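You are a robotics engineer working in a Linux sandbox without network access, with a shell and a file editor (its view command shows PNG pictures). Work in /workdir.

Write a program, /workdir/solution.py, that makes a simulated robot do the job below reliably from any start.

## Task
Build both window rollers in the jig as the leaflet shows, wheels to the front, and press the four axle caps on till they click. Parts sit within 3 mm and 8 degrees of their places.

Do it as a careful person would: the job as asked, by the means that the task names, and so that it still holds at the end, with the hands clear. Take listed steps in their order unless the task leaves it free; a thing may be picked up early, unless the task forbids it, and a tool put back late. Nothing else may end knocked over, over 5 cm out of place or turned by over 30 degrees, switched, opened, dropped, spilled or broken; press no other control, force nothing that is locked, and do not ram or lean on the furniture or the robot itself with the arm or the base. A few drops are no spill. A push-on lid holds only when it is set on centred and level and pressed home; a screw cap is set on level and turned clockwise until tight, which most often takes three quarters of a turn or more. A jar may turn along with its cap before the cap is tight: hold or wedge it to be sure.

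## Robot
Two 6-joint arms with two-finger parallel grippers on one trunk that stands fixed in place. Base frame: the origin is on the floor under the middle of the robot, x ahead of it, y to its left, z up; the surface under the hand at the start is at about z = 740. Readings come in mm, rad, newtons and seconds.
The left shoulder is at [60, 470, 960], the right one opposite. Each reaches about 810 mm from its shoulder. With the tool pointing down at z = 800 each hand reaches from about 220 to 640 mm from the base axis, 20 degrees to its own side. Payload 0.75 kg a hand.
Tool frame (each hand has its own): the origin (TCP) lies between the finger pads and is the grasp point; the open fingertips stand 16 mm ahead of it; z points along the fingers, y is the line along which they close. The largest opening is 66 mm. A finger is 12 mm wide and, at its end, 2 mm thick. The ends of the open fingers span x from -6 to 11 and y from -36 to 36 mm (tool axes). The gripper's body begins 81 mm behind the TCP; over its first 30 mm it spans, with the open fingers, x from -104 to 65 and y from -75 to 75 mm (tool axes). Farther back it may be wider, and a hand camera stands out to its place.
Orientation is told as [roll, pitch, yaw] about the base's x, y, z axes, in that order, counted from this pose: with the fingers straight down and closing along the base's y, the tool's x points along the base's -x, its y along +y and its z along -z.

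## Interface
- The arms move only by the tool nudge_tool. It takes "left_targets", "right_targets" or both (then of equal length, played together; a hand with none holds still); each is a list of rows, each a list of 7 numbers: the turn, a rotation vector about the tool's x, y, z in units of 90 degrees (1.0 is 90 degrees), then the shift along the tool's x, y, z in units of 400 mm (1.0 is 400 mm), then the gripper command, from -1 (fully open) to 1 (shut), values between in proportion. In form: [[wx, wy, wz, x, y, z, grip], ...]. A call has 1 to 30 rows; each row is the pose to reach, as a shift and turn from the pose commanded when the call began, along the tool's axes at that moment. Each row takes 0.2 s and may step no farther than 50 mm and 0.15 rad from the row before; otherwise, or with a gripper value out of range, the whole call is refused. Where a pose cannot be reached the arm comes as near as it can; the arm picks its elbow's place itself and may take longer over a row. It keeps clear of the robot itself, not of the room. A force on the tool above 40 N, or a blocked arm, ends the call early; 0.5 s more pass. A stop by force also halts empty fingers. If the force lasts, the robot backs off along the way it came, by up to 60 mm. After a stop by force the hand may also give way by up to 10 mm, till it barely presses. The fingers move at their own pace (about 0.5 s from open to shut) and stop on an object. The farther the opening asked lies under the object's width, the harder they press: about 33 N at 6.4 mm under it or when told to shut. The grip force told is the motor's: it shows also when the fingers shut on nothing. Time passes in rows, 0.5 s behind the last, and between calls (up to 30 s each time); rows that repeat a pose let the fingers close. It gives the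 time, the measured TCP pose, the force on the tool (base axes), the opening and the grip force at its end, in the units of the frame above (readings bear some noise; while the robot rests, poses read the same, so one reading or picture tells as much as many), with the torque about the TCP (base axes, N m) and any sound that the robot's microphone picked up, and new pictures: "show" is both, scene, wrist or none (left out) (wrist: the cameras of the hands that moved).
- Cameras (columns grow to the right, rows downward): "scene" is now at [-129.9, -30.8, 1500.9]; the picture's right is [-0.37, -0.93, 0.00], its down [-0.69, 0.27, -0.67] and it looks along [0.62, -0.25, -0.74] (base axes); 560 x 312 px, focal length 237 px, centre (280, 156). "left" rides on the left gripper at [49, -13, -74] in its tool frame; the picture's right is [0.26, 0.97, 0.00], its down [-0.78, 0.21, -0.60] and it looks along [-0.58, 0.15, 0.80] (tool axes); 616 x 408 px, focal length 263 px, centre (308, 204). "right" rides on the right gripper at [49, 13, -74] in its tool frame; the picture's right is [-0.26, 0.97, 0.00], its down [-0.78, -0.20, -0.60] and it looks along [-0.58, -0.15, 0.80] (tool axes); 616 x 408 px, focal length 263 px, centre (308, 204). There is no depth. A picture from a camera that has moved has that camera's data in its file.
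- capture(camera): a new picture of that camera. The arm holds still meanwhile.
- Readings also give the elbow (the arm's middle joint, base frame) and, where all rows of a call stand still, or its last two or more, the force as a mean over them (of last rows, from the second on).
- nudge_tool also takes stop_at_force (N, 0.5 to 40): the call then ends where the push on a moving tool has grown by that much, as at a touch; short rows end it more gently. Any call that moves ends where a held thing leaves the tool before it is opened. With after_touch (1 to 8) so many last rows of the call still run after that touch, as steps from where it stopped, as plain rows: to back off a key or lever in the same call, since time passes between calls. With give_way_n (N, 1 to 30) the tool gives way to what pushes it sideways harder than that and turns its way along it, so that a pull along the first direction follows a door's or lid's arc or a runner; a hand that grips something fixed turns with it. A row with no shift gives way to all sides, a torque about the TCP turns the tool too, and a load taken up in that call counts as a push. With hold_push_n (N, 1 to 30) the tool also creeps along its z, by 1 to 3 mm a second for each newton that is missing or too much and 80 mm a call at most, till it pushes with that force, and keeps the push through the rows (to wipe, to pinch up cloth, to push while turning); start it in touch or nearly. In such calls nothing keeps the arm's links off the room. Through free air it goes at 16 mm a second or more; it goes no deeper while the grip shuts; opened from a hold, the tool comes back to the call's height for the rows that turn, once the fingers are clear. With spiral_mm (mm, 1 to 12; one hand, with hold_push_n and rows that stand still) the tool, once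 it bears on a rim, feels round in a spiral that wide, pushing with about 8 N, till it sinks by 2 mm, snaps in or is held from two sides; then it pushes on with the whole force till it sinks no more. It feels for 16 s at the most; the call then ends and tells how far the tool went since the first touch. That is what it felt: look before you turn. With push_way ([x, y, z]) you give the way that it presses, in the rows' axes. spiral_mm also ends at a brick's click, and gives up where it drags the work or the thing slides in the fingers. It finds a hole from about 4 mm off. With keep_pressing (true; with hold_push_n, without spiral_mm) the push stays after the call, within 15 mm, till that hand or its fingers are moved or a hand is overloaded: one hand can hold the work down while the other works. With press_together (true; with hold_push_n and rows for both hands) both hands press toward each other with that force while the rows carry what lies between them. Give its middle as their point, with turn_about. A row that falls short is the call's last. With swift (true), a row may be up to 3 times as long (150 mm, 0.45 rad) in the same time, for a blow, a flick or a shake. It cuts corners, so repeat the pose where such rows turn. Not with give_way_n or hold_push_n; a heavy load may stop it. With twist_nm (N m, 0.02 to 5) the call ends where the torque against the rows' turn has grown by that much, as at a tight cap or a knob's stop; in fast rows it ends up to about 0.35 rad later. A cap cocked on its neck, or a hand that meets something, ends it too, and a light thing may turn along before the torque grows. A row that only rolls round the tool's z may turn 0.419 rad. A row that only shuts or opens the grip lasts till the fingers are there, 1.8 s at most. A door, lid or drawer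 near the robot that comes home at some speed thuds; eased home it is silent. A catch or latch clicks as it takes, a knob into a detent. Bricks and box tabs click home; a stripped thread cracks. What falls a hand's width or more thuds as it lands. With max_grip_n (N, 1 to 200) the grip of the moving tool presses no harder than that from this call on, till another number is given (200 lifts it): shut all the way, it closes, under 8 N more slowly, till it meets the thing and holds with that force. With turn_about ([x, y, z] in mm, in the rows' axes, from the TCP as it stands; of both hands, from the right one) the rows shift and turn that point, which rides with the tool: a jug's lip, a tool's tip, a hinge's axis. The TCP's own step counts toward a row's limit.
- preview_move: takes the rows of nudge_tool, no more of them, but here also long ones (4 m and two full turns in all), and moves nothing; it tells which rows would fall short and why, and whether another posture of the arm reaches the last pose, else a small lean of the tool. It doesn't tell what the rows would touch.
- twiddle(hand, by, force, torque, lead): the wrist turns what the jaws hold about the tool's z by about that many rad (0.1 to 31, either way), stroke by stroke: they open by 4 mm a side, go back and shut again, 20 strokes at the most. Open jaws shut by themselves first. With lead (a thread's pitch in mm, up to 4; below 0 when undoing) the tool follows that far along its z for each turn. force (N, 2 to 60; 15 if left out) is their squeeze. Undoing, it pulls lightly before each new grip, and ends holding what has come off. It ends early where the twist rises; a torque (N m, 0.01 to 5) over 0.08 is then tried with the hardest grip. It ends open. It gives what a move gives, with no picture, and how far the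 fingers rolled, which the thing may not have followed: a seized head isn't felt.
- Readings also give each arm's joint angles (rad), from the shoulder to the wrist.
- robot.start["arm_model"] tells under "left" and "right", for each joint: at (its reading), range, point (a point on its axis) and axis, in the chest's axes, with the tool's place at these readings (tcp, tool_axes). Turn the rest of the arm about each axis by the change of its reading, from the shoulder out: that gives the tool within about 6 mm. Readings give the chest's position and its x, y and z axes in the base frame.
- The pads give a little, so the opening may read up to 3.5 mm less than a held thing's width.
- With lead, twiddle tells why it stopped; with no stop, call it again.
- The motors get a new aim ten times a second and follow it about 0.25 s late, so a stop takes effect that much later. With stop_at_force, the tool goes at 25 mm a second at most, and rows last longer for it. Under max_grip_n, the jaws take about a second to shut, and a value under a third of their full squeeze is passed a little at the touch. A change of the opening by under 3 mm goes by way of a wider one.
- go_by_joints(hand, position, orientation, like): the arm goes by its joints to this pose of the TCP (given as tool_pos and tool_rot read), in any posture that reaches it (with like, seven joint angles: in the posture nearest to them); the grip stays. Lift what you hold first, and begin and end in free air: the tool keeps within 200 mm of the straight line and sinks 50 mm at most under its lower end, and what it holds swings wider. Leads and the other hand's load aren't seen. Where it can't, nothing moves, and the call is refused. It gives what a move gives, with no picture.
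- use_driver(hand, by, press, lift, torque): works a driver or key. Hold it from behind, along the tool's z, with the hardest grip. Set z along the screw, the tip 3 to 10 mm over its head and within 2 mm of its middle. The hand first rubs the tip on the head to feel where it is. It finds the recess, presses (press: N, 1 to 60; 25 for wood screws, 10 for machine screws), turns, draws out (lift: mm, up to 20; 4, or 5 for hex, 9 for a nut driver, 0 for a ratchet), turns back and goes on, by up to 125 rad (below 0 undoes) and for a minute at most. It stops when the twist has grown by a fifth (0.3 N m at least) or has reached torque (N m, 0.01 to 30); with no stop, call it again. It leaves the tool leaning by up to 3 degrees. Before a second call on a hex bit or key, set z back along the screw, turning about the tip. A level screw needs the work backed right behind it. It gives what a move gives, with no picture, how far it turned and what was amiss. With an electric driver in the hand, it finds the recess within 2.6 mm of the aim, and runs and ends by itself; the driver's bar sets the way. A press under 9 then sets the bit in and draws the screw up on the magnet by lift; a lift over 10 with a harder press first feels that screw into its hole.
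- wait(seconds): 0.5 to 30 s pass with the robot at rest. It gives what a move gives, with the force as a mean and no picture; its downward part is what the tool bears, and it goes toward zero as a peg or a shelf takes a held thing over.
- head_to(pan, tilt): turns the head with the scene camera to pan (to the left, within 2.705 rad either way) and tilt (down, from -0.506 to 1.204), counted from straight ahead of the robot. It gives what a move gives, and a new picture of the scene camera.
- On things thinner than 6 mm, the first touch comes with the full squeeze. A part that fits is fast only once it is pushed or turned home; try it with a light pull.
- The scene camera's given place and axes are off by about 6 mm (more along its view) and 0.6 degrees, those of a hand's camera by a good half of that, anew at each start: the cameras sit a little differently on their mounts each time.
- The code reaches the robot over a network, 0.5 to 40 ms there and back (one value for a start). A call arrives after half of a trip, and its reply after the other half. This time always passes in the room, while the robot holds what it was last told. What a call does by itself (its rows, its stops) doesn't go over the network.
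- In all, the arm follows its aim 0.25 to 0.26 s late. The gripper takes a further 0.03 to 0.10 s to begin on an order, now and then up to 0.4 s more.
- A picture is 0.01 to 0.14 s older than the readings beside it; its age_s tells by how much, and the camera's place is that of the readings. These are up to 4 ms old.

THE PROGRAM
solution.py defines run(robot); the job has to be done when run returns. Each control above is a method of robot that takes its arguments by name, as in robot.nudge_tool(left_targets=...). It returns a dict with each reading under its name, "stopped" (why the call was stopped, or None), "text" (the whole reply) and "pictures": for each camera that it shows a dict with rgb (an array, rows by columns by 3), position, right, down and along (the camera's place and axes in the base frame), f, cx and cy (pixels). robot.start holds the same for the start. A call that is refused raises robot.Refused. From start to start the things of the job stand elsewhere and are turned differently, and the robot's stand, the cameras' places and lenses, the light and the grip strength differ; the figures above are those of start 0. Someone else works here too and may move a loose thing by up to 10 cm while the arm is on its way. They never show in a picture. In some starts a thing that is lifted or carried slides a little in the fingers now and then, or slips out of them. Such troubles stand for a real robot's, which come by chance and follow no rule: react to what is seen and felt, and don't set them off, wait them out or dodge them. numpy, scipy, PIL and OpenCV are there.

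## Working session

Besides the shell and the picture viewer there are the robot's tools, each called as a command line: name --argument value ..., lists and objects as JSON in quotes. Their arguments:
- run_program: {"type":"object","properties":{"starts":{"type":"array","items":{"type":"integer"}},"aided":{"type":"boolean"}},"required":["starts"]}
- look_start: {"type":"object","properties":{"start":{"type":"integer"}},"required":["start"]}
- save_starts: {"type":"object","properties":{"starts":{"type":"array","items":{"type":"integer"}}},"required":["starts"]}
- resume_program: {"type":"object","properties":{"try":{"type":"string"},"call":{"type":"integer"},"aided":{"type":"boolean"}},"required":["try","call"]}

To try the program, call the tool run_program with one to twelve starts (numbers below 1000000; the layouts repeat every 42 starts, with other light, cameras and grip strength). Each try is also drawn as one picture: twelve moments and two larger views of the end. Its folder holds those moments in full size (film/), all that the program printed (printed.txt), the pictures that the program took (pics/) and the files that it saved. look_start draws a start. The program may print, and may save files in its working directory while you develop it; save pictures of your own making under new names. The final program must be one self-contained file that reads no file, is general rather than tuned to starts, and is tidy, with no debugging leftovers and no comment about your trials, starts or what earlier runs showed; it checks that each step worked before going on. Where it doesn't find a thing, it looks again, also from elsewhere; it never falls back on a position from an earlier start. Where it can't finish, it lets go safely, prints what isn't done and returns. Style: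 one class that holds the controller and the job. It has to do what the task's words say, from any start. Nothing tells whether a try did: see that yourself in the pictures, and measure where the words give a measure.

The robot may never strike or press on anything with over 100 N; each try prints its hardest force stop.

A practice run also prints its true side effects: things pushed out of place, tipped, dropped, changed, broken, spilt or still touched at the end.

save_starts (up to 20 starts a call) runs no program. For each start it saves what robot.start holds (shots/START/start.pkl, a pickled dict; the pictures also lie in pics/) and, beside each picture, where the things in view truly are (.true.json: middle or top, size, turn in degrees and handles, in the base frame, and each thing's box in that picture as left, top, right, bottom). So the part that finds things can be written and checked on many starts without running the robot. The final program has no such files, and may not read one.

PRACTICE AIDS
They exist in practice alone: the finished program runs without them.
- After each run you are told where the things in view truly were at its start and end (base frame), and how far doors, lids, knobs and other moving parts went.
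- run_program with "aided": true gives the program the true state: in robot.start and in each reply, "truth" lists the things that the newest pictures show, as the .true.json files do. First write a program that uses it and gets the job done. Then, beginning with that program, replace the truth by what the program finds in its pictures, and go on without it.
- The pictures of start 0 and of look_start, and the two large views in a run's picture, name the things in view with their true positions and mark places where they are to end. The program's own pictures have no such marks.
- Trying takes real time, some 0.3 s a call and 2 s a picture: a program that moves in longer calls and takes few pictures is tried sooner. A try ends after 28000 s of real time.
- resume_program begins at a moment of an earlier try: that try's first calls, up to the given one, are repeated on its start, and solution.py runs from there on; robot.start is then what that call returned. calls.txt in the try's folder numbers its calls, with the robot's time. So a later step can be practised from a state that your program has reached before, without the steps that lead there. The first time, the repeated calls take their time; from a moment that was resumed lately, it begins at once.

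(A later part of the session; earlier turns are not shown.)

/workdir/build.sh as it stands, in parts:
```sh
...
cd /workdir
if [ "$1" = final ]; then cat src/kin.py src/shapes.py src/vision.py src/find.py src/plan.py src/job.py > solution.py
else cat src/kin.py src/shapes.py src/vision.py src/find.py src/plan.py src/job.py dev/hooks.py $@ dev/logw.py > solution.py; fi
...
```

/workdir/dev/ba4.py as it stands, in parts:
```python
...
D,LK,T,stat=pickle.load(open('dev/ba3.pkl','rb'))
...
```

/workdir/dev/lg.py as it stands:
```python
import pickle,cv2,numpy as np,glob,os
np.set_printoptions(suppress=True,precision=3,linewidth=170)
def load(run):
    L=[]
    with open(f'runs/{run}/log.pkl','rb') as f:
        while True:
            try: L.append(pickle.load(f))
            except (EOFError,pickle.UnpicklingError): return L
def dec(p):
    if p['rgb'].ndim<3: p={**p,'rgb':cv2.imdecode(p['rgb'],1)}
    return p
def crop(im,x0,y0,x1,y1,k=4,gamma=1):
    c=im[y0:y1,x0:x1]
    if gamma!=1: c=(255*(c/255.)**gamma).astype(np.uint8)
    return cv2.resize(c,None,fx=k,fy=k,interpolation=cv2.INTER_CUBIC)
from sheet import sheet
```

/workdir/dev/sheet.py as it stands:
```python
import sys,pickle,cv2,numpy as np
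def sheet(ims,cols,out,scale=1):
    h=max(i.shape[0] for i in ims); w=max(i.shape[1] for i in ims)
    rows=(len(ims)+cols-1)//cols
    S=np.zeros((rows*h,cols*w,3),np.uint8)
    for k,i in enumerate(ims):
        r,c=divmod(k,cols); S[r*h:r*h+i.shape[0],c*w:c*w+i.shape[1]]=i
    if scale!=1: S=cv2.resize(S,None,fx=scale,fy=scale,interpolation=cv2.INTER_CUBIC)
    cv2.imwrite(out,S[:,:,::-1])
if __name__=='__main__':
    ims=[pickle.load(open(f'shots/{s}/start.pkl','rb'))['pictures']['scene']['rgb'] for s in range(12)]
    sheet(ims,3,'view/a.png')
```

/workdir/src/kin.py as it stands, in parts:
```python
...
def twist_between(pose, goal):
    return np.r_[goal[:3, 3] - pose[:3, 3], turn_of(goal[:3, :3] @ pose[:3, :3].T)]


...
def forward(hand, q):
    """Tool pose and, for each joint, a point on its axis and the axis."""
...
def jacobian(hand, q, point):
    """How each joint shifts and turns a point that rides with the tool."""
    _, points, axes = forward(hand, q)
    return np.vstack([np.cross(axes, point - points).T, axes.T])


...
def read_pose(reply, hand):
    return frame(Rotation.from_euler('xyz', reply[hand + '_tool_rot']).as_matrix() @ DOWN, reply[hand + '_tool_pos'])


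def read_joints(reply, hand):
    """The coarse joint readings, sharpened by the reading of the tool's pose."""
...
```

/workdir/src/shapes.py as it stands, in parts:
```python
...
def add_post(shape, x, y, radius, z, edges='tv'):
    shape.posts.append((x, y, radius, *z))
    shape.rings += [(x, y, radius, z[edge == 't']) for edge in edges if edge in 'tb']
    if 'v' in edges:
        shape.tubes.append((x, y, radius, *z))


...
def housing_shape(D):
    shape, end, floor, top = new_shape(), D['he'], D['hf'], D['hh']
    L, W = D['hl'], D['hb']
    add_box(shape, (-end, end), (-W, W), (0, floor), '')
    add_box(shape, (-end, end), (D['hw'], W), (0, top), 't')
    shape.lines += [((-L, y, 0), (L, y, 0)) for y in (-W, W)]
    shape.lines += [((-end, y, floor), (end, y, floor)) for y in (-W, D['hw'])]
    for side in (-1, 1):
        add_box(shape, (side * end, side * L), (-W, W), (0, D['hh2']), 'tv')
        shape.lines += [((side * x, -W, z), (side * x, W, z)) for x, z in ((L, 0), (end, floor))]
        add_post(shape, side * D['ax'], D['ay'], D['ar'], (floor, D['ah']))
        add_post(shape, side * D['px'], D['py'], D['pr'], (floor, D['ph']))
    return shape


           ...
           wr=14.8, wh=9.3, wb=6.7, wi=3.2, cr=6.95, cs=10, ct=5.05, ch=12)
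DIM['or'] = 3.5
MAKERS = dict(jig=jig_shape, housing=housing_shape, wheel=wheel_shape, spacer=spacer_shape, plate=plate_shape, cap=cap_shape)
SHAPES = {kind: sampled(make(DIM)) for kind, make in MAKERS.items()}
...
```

View /workdir/view/v.png

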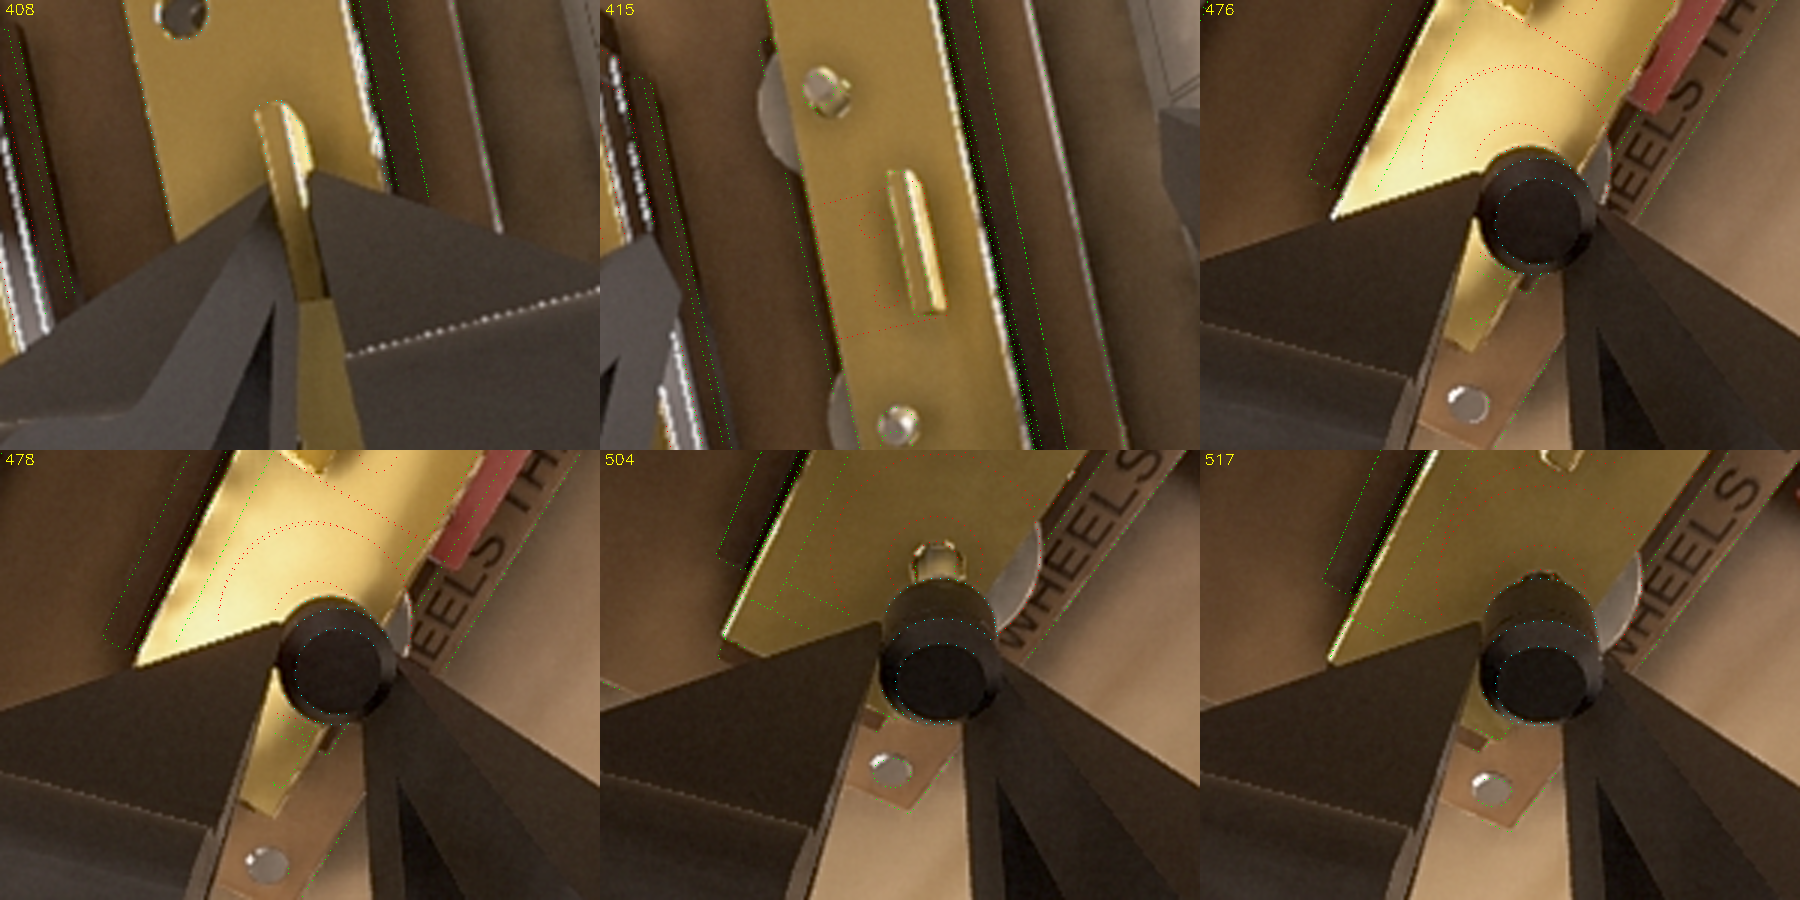

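```bash
cd /workdir && cat > dev/t19.py <<'E'
import sys; sys.path.insert(0,'dev')
from lg import *
exec(open('src/kin.py').read())
K=np.array([43.0, 265.0, 227.0, 10.0, 37.0, 10.4])
for run in ('013_start11',):
    L=load(run); rows=[]
    for name,k,o in L:
        if 'left_tool_pos' not in o: continue
        q=read_joints(o,'left'); P=read_pose(o,'left'); J=jacobian('left',q,P[:3,3]); J[:3]/=1000
        tau=J.T@np.r_[o['left_contact_force'],o['left_torque']]
        rows.append((name,k,q,tau))
    steps = []
    for j, d, n in ((0, 2, 4), (0, -2, 5), (2, 3, 6), (2, -3, 10), (1, 3, 8), (4, 2, 7), (4, -2, 8), (3, 3, 5), (3, -3, 5)):
        steps += [np.eye(6)[j] * d] * n
    steps += [np.array([0, -35, 15, 0, 0, 0.]), np.array([0, 35, -15, 0, 0, 0.])] * 3 + [np.array([0, 15, -10, 0, 0, 0.])] * 3
    rows=rows[-len(steps):]; a=np.array([-0.95, 0.72, 0.8, 0.21, 1.23, 2.31]); A=a+np.cumsum(steps,0)/1000
    Q=np.array([r[2] for r in rows]); TA=np.array([r[3] for r in rows])
    E=Q-TA/K-A; E-=E.mean(0)
    print('lag sd',1000*(Q-A).std(0),'aim err sd',1000*E.std(0))
    for d,a,e,t,q in list(zip(steps,A,E,TA,Q))[:44]:
        tw=twist_between(forward('left',a)[0],forward('left',a+e)[0])
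        print(d.astype(int),'lag',(1000*(q-a)).round().astype(int),'tau',t.round(1),'aimerr',(1000*e).round().astype(int),tw[:3].round(1),(1000*tw[3:]).round().astype(int))
E
python3 dev/t19.py
```

```text
lag sd [1.069 6.877 4.996 2.024 4.057 1.965] aim err sd [ 9.787  7.689  6.817 10.676 27.683  2.79 ]
[2 0 0 0 0 0] lag [-2  9 -2 -1  6 -1] tau [-0.6 -1.3 -0.8 -0.2 -0.2 -0. ] aimerr [14  2 -6 18 23  1] [ 7.5 10.3  0.1] [26 -3 19]
[2 0 0 0 0 0] lag [-3 10  1 -1  6 -2] tau [-0.2 -1.  -0.8  0.  -0.2 -0. ] aimerr [ 3  2 -3 -1 25  0] [-0.8  4.6 -1.9] [19 14  8]
[2 0 0 0 0 0] lag [-2 11  4 -1  6  0] tau [ 0.   0.1  0.6 -0.   0.6 -0. ] aimerr [-1 -2 -6  4  2  4] [ 0.5 -0.4  3.4] [-1 -8 -4]
[2 0 0 0 0 0] lag [-3 11  4  0  5  1] tau [-0.1 -0.4  0.2  0.   0.5  0. ] aimerr [ 1  0 -4  0  4 -3] [0.4 0.5 1.1] [-1  0  4]
[-2  0  0  0  0  0] lag [ 0 11  5 -1  5  1] tau [-0.1  0.1  0.6 -0.1  0.6 -0. ] aimerr [ 4 -2 -5  9  2  3] [3.5 2.2 3.3] [  2 -11   2]
[-2  0  0  0  0  0] lag [ 2 11  5 -1  5  1] tau [ 0.5  0.6  1.3  0.   1.1 -0. ] aimerr [ -7  -3  -8  -4 -11   4] [-2.4 -6.1  5.8] [-19 -11 -13]
[-2  0  0  0  0  0] lag [ 4 11  5 -1  5  1] tau [ 0.1  0.7  1.4 -0.1  1.1 -0. ] aimerr [  4  -4  -9  13 -12   2] [5.8 0.  7. ] [-11 -25   0]
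[-2  0  0  0  0  0] lag [ 4 11  5  0  5 -3] tau [-0.4 -1.2 -0.7 -0.1 -0.1 -0. ] aimerr [14  4  0  6 20 -1] [ 5.5  9.3 -3.6] [23  9 19]
[-2  0  0  0  0  0] lag [ 2 11 10  0 -3 -3] tau [-0.3 -0.9 -1.2 -0.  -0.7 -0. ] aimerr [10  3  7  2 30  0] [ 1.6 10.1 -6.4] [33 21 17]
[0 0 3 0 0 0] lag [ 2 11 16  1 -9 -3] tau [-1.1 -0.6 -1.3 -0.3 -0.9 -0. ] aimerr [29  2 14 28 29 -3] [13.6 21.3 -7.2] [51  4 39]
[0 0 3 0 0 0] lag [ 2 12  7  0  4 -4] tau [ 0.2  1.3  2.  -0.1  1.4  0. ] aimerr [  0  -5 -10  13 -21  -6] [ 4.8 -3.1  9. ] [-23 -30   2]
[0 0 3 0 0 0] lag [ 2 12  4  0  4 -4] tau [ 0.  -0.8 -0.8  0.1 -0.3 -0. ] aimerr [ 4  3  0 -5 26 -4] [-1.5  4.9 -3.7] [19 21 12]
[0 0 3 0 0 0] lag [ 2 12  4  0  1 -3] tau [ 0.2 -1.3 -1.3  0.1 -0.6 -0. ] aimerr [-1  5  2 -9 31  0] [-4.9  4.  -6.2] [25 29  6]
[0 0 3 0 0 0] lag [ 2 12  4  1  0  1] tau [ 0.2 -1.3 -1.3  0.2 -0.7 -0. ] aimerr [  0   4   2 -17  31   2] [-5.9  3.3 -6.3] [21 35  4]
[0 0 3 0 0 0] lag [ 2 12  8  1  0  1] tau [-0.4 -1.3 -1.5  0.1 -0.8  0. ] aimerr [12  5  7 -6 34 -1] [ 0.8 10.4 -7.8] [32 31 20]
[ 0  0 -3  0  0  0] lag [ 1 12 10  1 -1  0] tau [-0.2  0.  -0.1 -0.  -0.1 -0. ] aimerr [ 8  0  3  2 14  1] [ 2.4  6.  -2.2] [15  8 10]
[ 0  0 -3  0  0  0] lag [ 2 13  7  0  4  3] tau [ 0.2  0.5  2.1 -0.   1.8 -0. ] aimerr [ -2  -1 -10   3 -32   3] [ 3.7 -6.7  7.3] [-32 -28 -11]
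[ 0  0 -3  0  0  0] lag [ 2 13  8  2  4  2] tau [ 0.7  0.6  1.9  0.   1.6 -0. ] aimerr [-14  -1  -8   0 -25   5] [ -3.6 -10.4   5.6] [-26 -20 -24]
[ 0  0 -3  0  0  0] lag [ 2 13 11  2 -3  2] tau [-0.5 -0.8 -1.  -0.  -0.6  0. ] aimerr [15  4  8  4 26 -1] [ 4.2 11.4 -7.4] [32 20 22]
[ 0  0 -3  0  0  0] lag [ 2 13 14  1 -2  2] tau [ 0.1 -0.1  0.1  0.1  0.1  0. ] aimerr [ 3  2  6 -4  7  0] [-0.6  2.5 -4.1] [ 9 12  4]
[ 0  0 -3  0  0  0] lag [ 1 13  8  1  5  2] tau [0.9 0.7 1.9 0.2 1.6 0. ] aimerr [-18  -2  -8 -17 -25  -2] [ -8.3 -13.8   5.3] [-38  -6 -23]
[ 0  0 -3  0  0  0] lag [ 1 13  8  1  1  1] tau [ 0.2 -0.8 -0.8  0.1 -0.4  0. ] aimerr [ -1   4   4 -12  24  -1] [-4.8  2.8 -6.5] [19 29  5]
[ 0  0 -3  0  0  0] lag [ 1 13 11  1  1  1] tau [0.3 0.4 1.1 0.1 0.9 0.1] aimerr [ -4   0  -1  -8 -12  -4] [-2.  -4.5  1. ] [-16   0  -3]
[ 0  0 -3  0  0  0] lag [ 1 14  6  0  5  1] tau [0.7 1.6 2.6 0.1 1.9 0. ] aimerr [-13  -4 -13  -4 -32  -3] [ -2.8 -12.   10.2] [-43 -25 -17]
[ 0  0 -3  0  0  0] lag [ 2 15  8 -1  0  1] tau [ 0.1 -0.9 -0.9  0.2 -0.5  0.1] aimerr [  2   6   4 -17  26  -6] [-4.4  3.4 -7.7] [17 35 11]
[0 3 0 0 0 0] lag [ 1 11 14  0 -7 -2] tau [ 0.3 -1.1 -1.5  0.2 -0.9  0. ] aimerr [ -3   3  13 -19  30  -3] [-8.4  3.2 -9.9] [25 43  5]
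[0 3 0 0 0 0] lag [ 1  9 12  1  2 -2] tau [ 1.   0.6  1.8  0.2  1.6 -0. ] aimerr [-20  -5  -3 -14 -27  -2] [ -9.1 -13.7   6.2] [-37  -8 -24]
[0 3 0 0 0 0] lag [ 1  9  9  1  4 -1] tau [ 0.3  0.5  1.9 -0.1  1.7  0. ] aimerr [ -3  -5  -7   7 -29  -2] [ 2.7 -5.9  7.9] [-29 -29  -7]
[0 3 0 0 0 0] lag [ 1  7 11  0 -3 -2] tau [-0.4 -0.9 -1.  -0.1 -0.5 -0. ] aimerr [13 -1  8  9 23  2] [ 4.6 11.  -3.4] [29 10 17]
[0 3 0 0 0 0] lag [ 1  7 11  0  0 -1] tau [ 0.7 -0.   1.4  0.1  1.5  0. ] aimerr [-12  -5  -3  -6 -27  -4] [ -4.3 -10.    6. ] [-33 -14 -15]
[0 3 0 0 0 0] lag [ 1  5 11  0  0 -1] tau [ 0.2 -0.5  0.3  0.1  0.6  0. ] aimerr [-2 -6  2 -4 -3 -1] [-1.7 -1.4  2.6] [-8  0 -2]
[0 3 0 0 0 0] lag [ 1  8 11  0  0 -1] tau [ 0.2  1.   2.1 -0.1  1.6 -0. ] aimerr [ -2  -7  -6  14 -31   0] [ 4.6 -5.   9.8] [-27 -37  -8]
[0 3 0 0 0 0] lag [ 1  6 11  0  0 -1] tau [ 0.3 -0.4 -0.   0.1  0.3  0. ] aimerr [-3 -5  3 -6  6 -2] [-3.1 -0.4  1.1] [-1  8  0]
[0 0 0 0 2 0] lag [ 1  6 11  0 -3 -1] tau [-0.5 -0.4  0.  -0.1  0.3  0. ] aimerr [15 -4  3 14  2 -5] [8.6 8.3 1.9] [  7 -10  21]
[0 0 0 0 2 0] lag [ 1  9 11  1  2 -2] tau [ 0.2  0.7  1.8 -0.1  1.5 -0. ] aimerr [ -2  -5  -5   9 -25   1] [ 3.  -4.5  7.1] [-22 -27  -8]
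[0 0 0 0 2 0] lag [ 1 10 11  1  0 -1] tau [ 0.1  0.3  0.8 -0.   0.7  0. ] aimerr [-1 -4 -1  4 -7 -2] [ 1.1 -0.9  3.1] [ -7 -10   0]
[0 0 0 0 2 0] lag [ 1 10 10  1 -2 -2] tau [ 0.2  0.4  1.  -0.   0.8  0. ] aimerr [ -2  -3  -2   2 -12  -2] [ 0.4 -2.9  3.8] [-14 -11  -3]
[0 0 0 0 2 0] lag [ 1 10 16  0 -6 -2] tau [-0.2 -1.  -1.4  0.  -0.9  0. ] aimerr [ 6  2 15 -1 31 -3] [-1.6  9.4 -8.6] [36 28 16]
[0 0 0 0 2 0] lag [ 1 10 12 -2 -2 -2] tau [ 0.4  1.   2.   0.   1.5 -0. ] aimerr [ -6  -6  -5  -2 -29  -1] [-0.1 -7.9  7.4] [-33 -21 -12]
[0 0 0 0 2 0] lag [ 1 10 12 -2 -4 -2] tau [-0.3 -1.6 -1.6  0.1 -0.8  0. ] aimerr [  9   4  11 -12  30  -3] [-1.4  8.8 -9. ] [28 36 18]
[ 0  0  0  0 -2  0] lag [ 1 10 12 -2 -2 -2] tau [ 0.2  0.6  1.2 -0.   0.9 -0. ] aimerr [ -3  -4  -1  -1 -13   0] [ 0.  -3.3  3.8] [-15 -10  -5]
[ 0  0  0  0 -2  0] lag [ 1 10 12 -2  0 -2] tau [-0.2  0.4  0.9 -0.1  0.7  0. ] aimerr [ 7 -3  0  9 -7 -4] [5.3 2.6 2.7] [ -4 -13   9]
[ 0  0  0  0 -2  0] lag [ 1 10 10 -3  3 -1] tau [ 0.5  0.9  2.3  0.1  1.9 -0. ] aimerr [ -8  -5  -7  -8 -35   1] [ -1.4 -10.6   8.3] [-42 -21 -17]
[ 0  0  0  0 -2  0] lag [ 1 10 10 -1  5 -2] tau [-0.2  0.5  1.1 -0.2  0.9 -0. ] aimerr [ 7 -4 -2 19 -5  2] [7.  3.9 4.2] [  3 -22   6]
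```

```bash
cd /workdir && python3 dev/vw.py 014_start11 102 184 242 -r -b240,60,390,210,4 && cp view/v.png view/v1.png && python3 - <<'E'
import cv2,numpy as np
a=cv2.imread('/workdir/view/v1.png'); cv2.imwrite('/workdir/view/v.png',np.hstack([a[:600],a[600:,:600]]))
E
```

```text
(no output)
```

View /workdir/view/v.png

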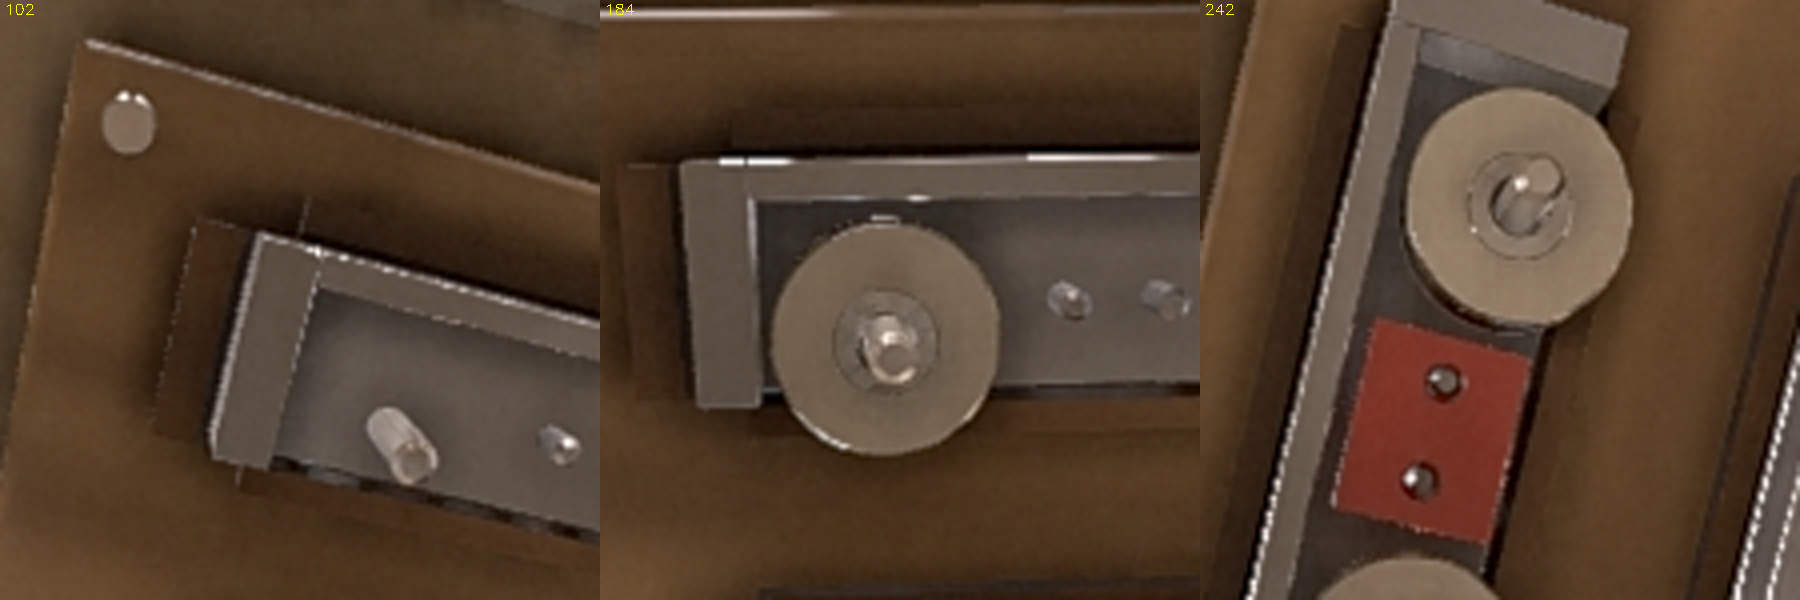

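```bash
cd /workdir && python3 - <<'E'
s=open('src/shapes.py').read()
s=s.replace("""        add_post(shape, side * D['px'], D['py'], D['pr'], (floor, D['ph']))
""","""        add_post(shape, side * D['px'], D['py'], D['pr'], (floor, D['ph']))
        shape.rings += [(side * D['ax'], D['ay'], D['ar2'], D['ah2']), (side * D['px'], D['py'], D['pr2'], D['ph2'])]
""")
s=s.replace("DIM['or'] = 3.5","DIM['or'] = 3.5\nDIM.update(ar=3,ah=24.7,ar2=2.05,ah2=25.7,pr=1.9,ph=11.8,pr2=1.2,ph2=12.5,jh=16,hf=4.5,hh=14.7,hh2=14.7,kx=12.45,kh=9.5,wr=14.9)")
open('src/shapes.py','w').write(s)
E
timeout 550 python3 dev/ba3.py 014_start11 014_start5 014_start15 012_start11 | head -1; python3 dev/ba4.py stat | grep housing: | cut -c400-
```

```text
jh=15.95(-0.05) jx=66.59(+0.29) jy=84.01(+0.31) sx=57.83(-0.07) sy=75.81(+0.01) sr=3.73(+0.13) sh=0.61(+0.01) row=33.95(-0.05) ri=15.46(-0.14) rt=16.83(+0.08) ro=21.50(+0.10) rh=3.77(+0.17) rl=50.01(+0.01) ei=56.45(-0.35) et=57.73(+0.03) eo=64.47(+0.27) eh=7.82(+0.42) el=15.05(+0.05) hl=55.97(-0.03) hb=15.02(+0.02) he=48.02(-0.28) hf=4.52(+0.02) hw=10.48(-0.02) hh=14.72(+0.02) hh2=14.68(-0.02) ax=31.00(-0.00) ay=-7.04(-0.04) ar=3.05(+0.05) ah=24.74(+0.04) px=6.51(+0.01) py=-3.17(+0.03) pr=1.95(+0.05) ph=11.87(+0.07) pl=56.02(+0.02) pb=14.95(-0.05) pt=2.47(+0.17) tl=11.88(-0.12) ty=4.07(+0.07) tw=1.59(+0.04) th=17.62(-0.18) ox=31.00(-0.00) oy=-6.98(+0.02) kx=12.46(+0.01) ky=10.43(+0.03) kh=9.33(-0.17) kp=6.50(+0.00) kr=2.27(+0.02) wr=14.91(+0.01) wh=9.24(-0.06) wb=6.77(+0.07) wi=3.27(+0.07) cr=6.78(-0.17) cs=9.91(-0.09) ct=5.00(-0.05) ch=12.13(+0.13) or=3.38(-0.12) ar2=2.02(-0.03) ah2=26.08(+0.38) pr2=1.13(-0.07) ph2=12.86(+0.36)
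/0.54 29:-0.03/0.20 30:-0.02/0.38 31:-0.03/0.09 32:+0.01/0.57 33:+0.01/0.20 34:-0.00/0.38 35:-0.08/0.04 36:+0.02/0.69 37:+0.11/0.68 38:+0.07/0.54 39:-0.02/0.66 40:+0.05/0.61 41:+0.00/0.70 42:+0.05/0.50 43:+0.05/0.64 
```

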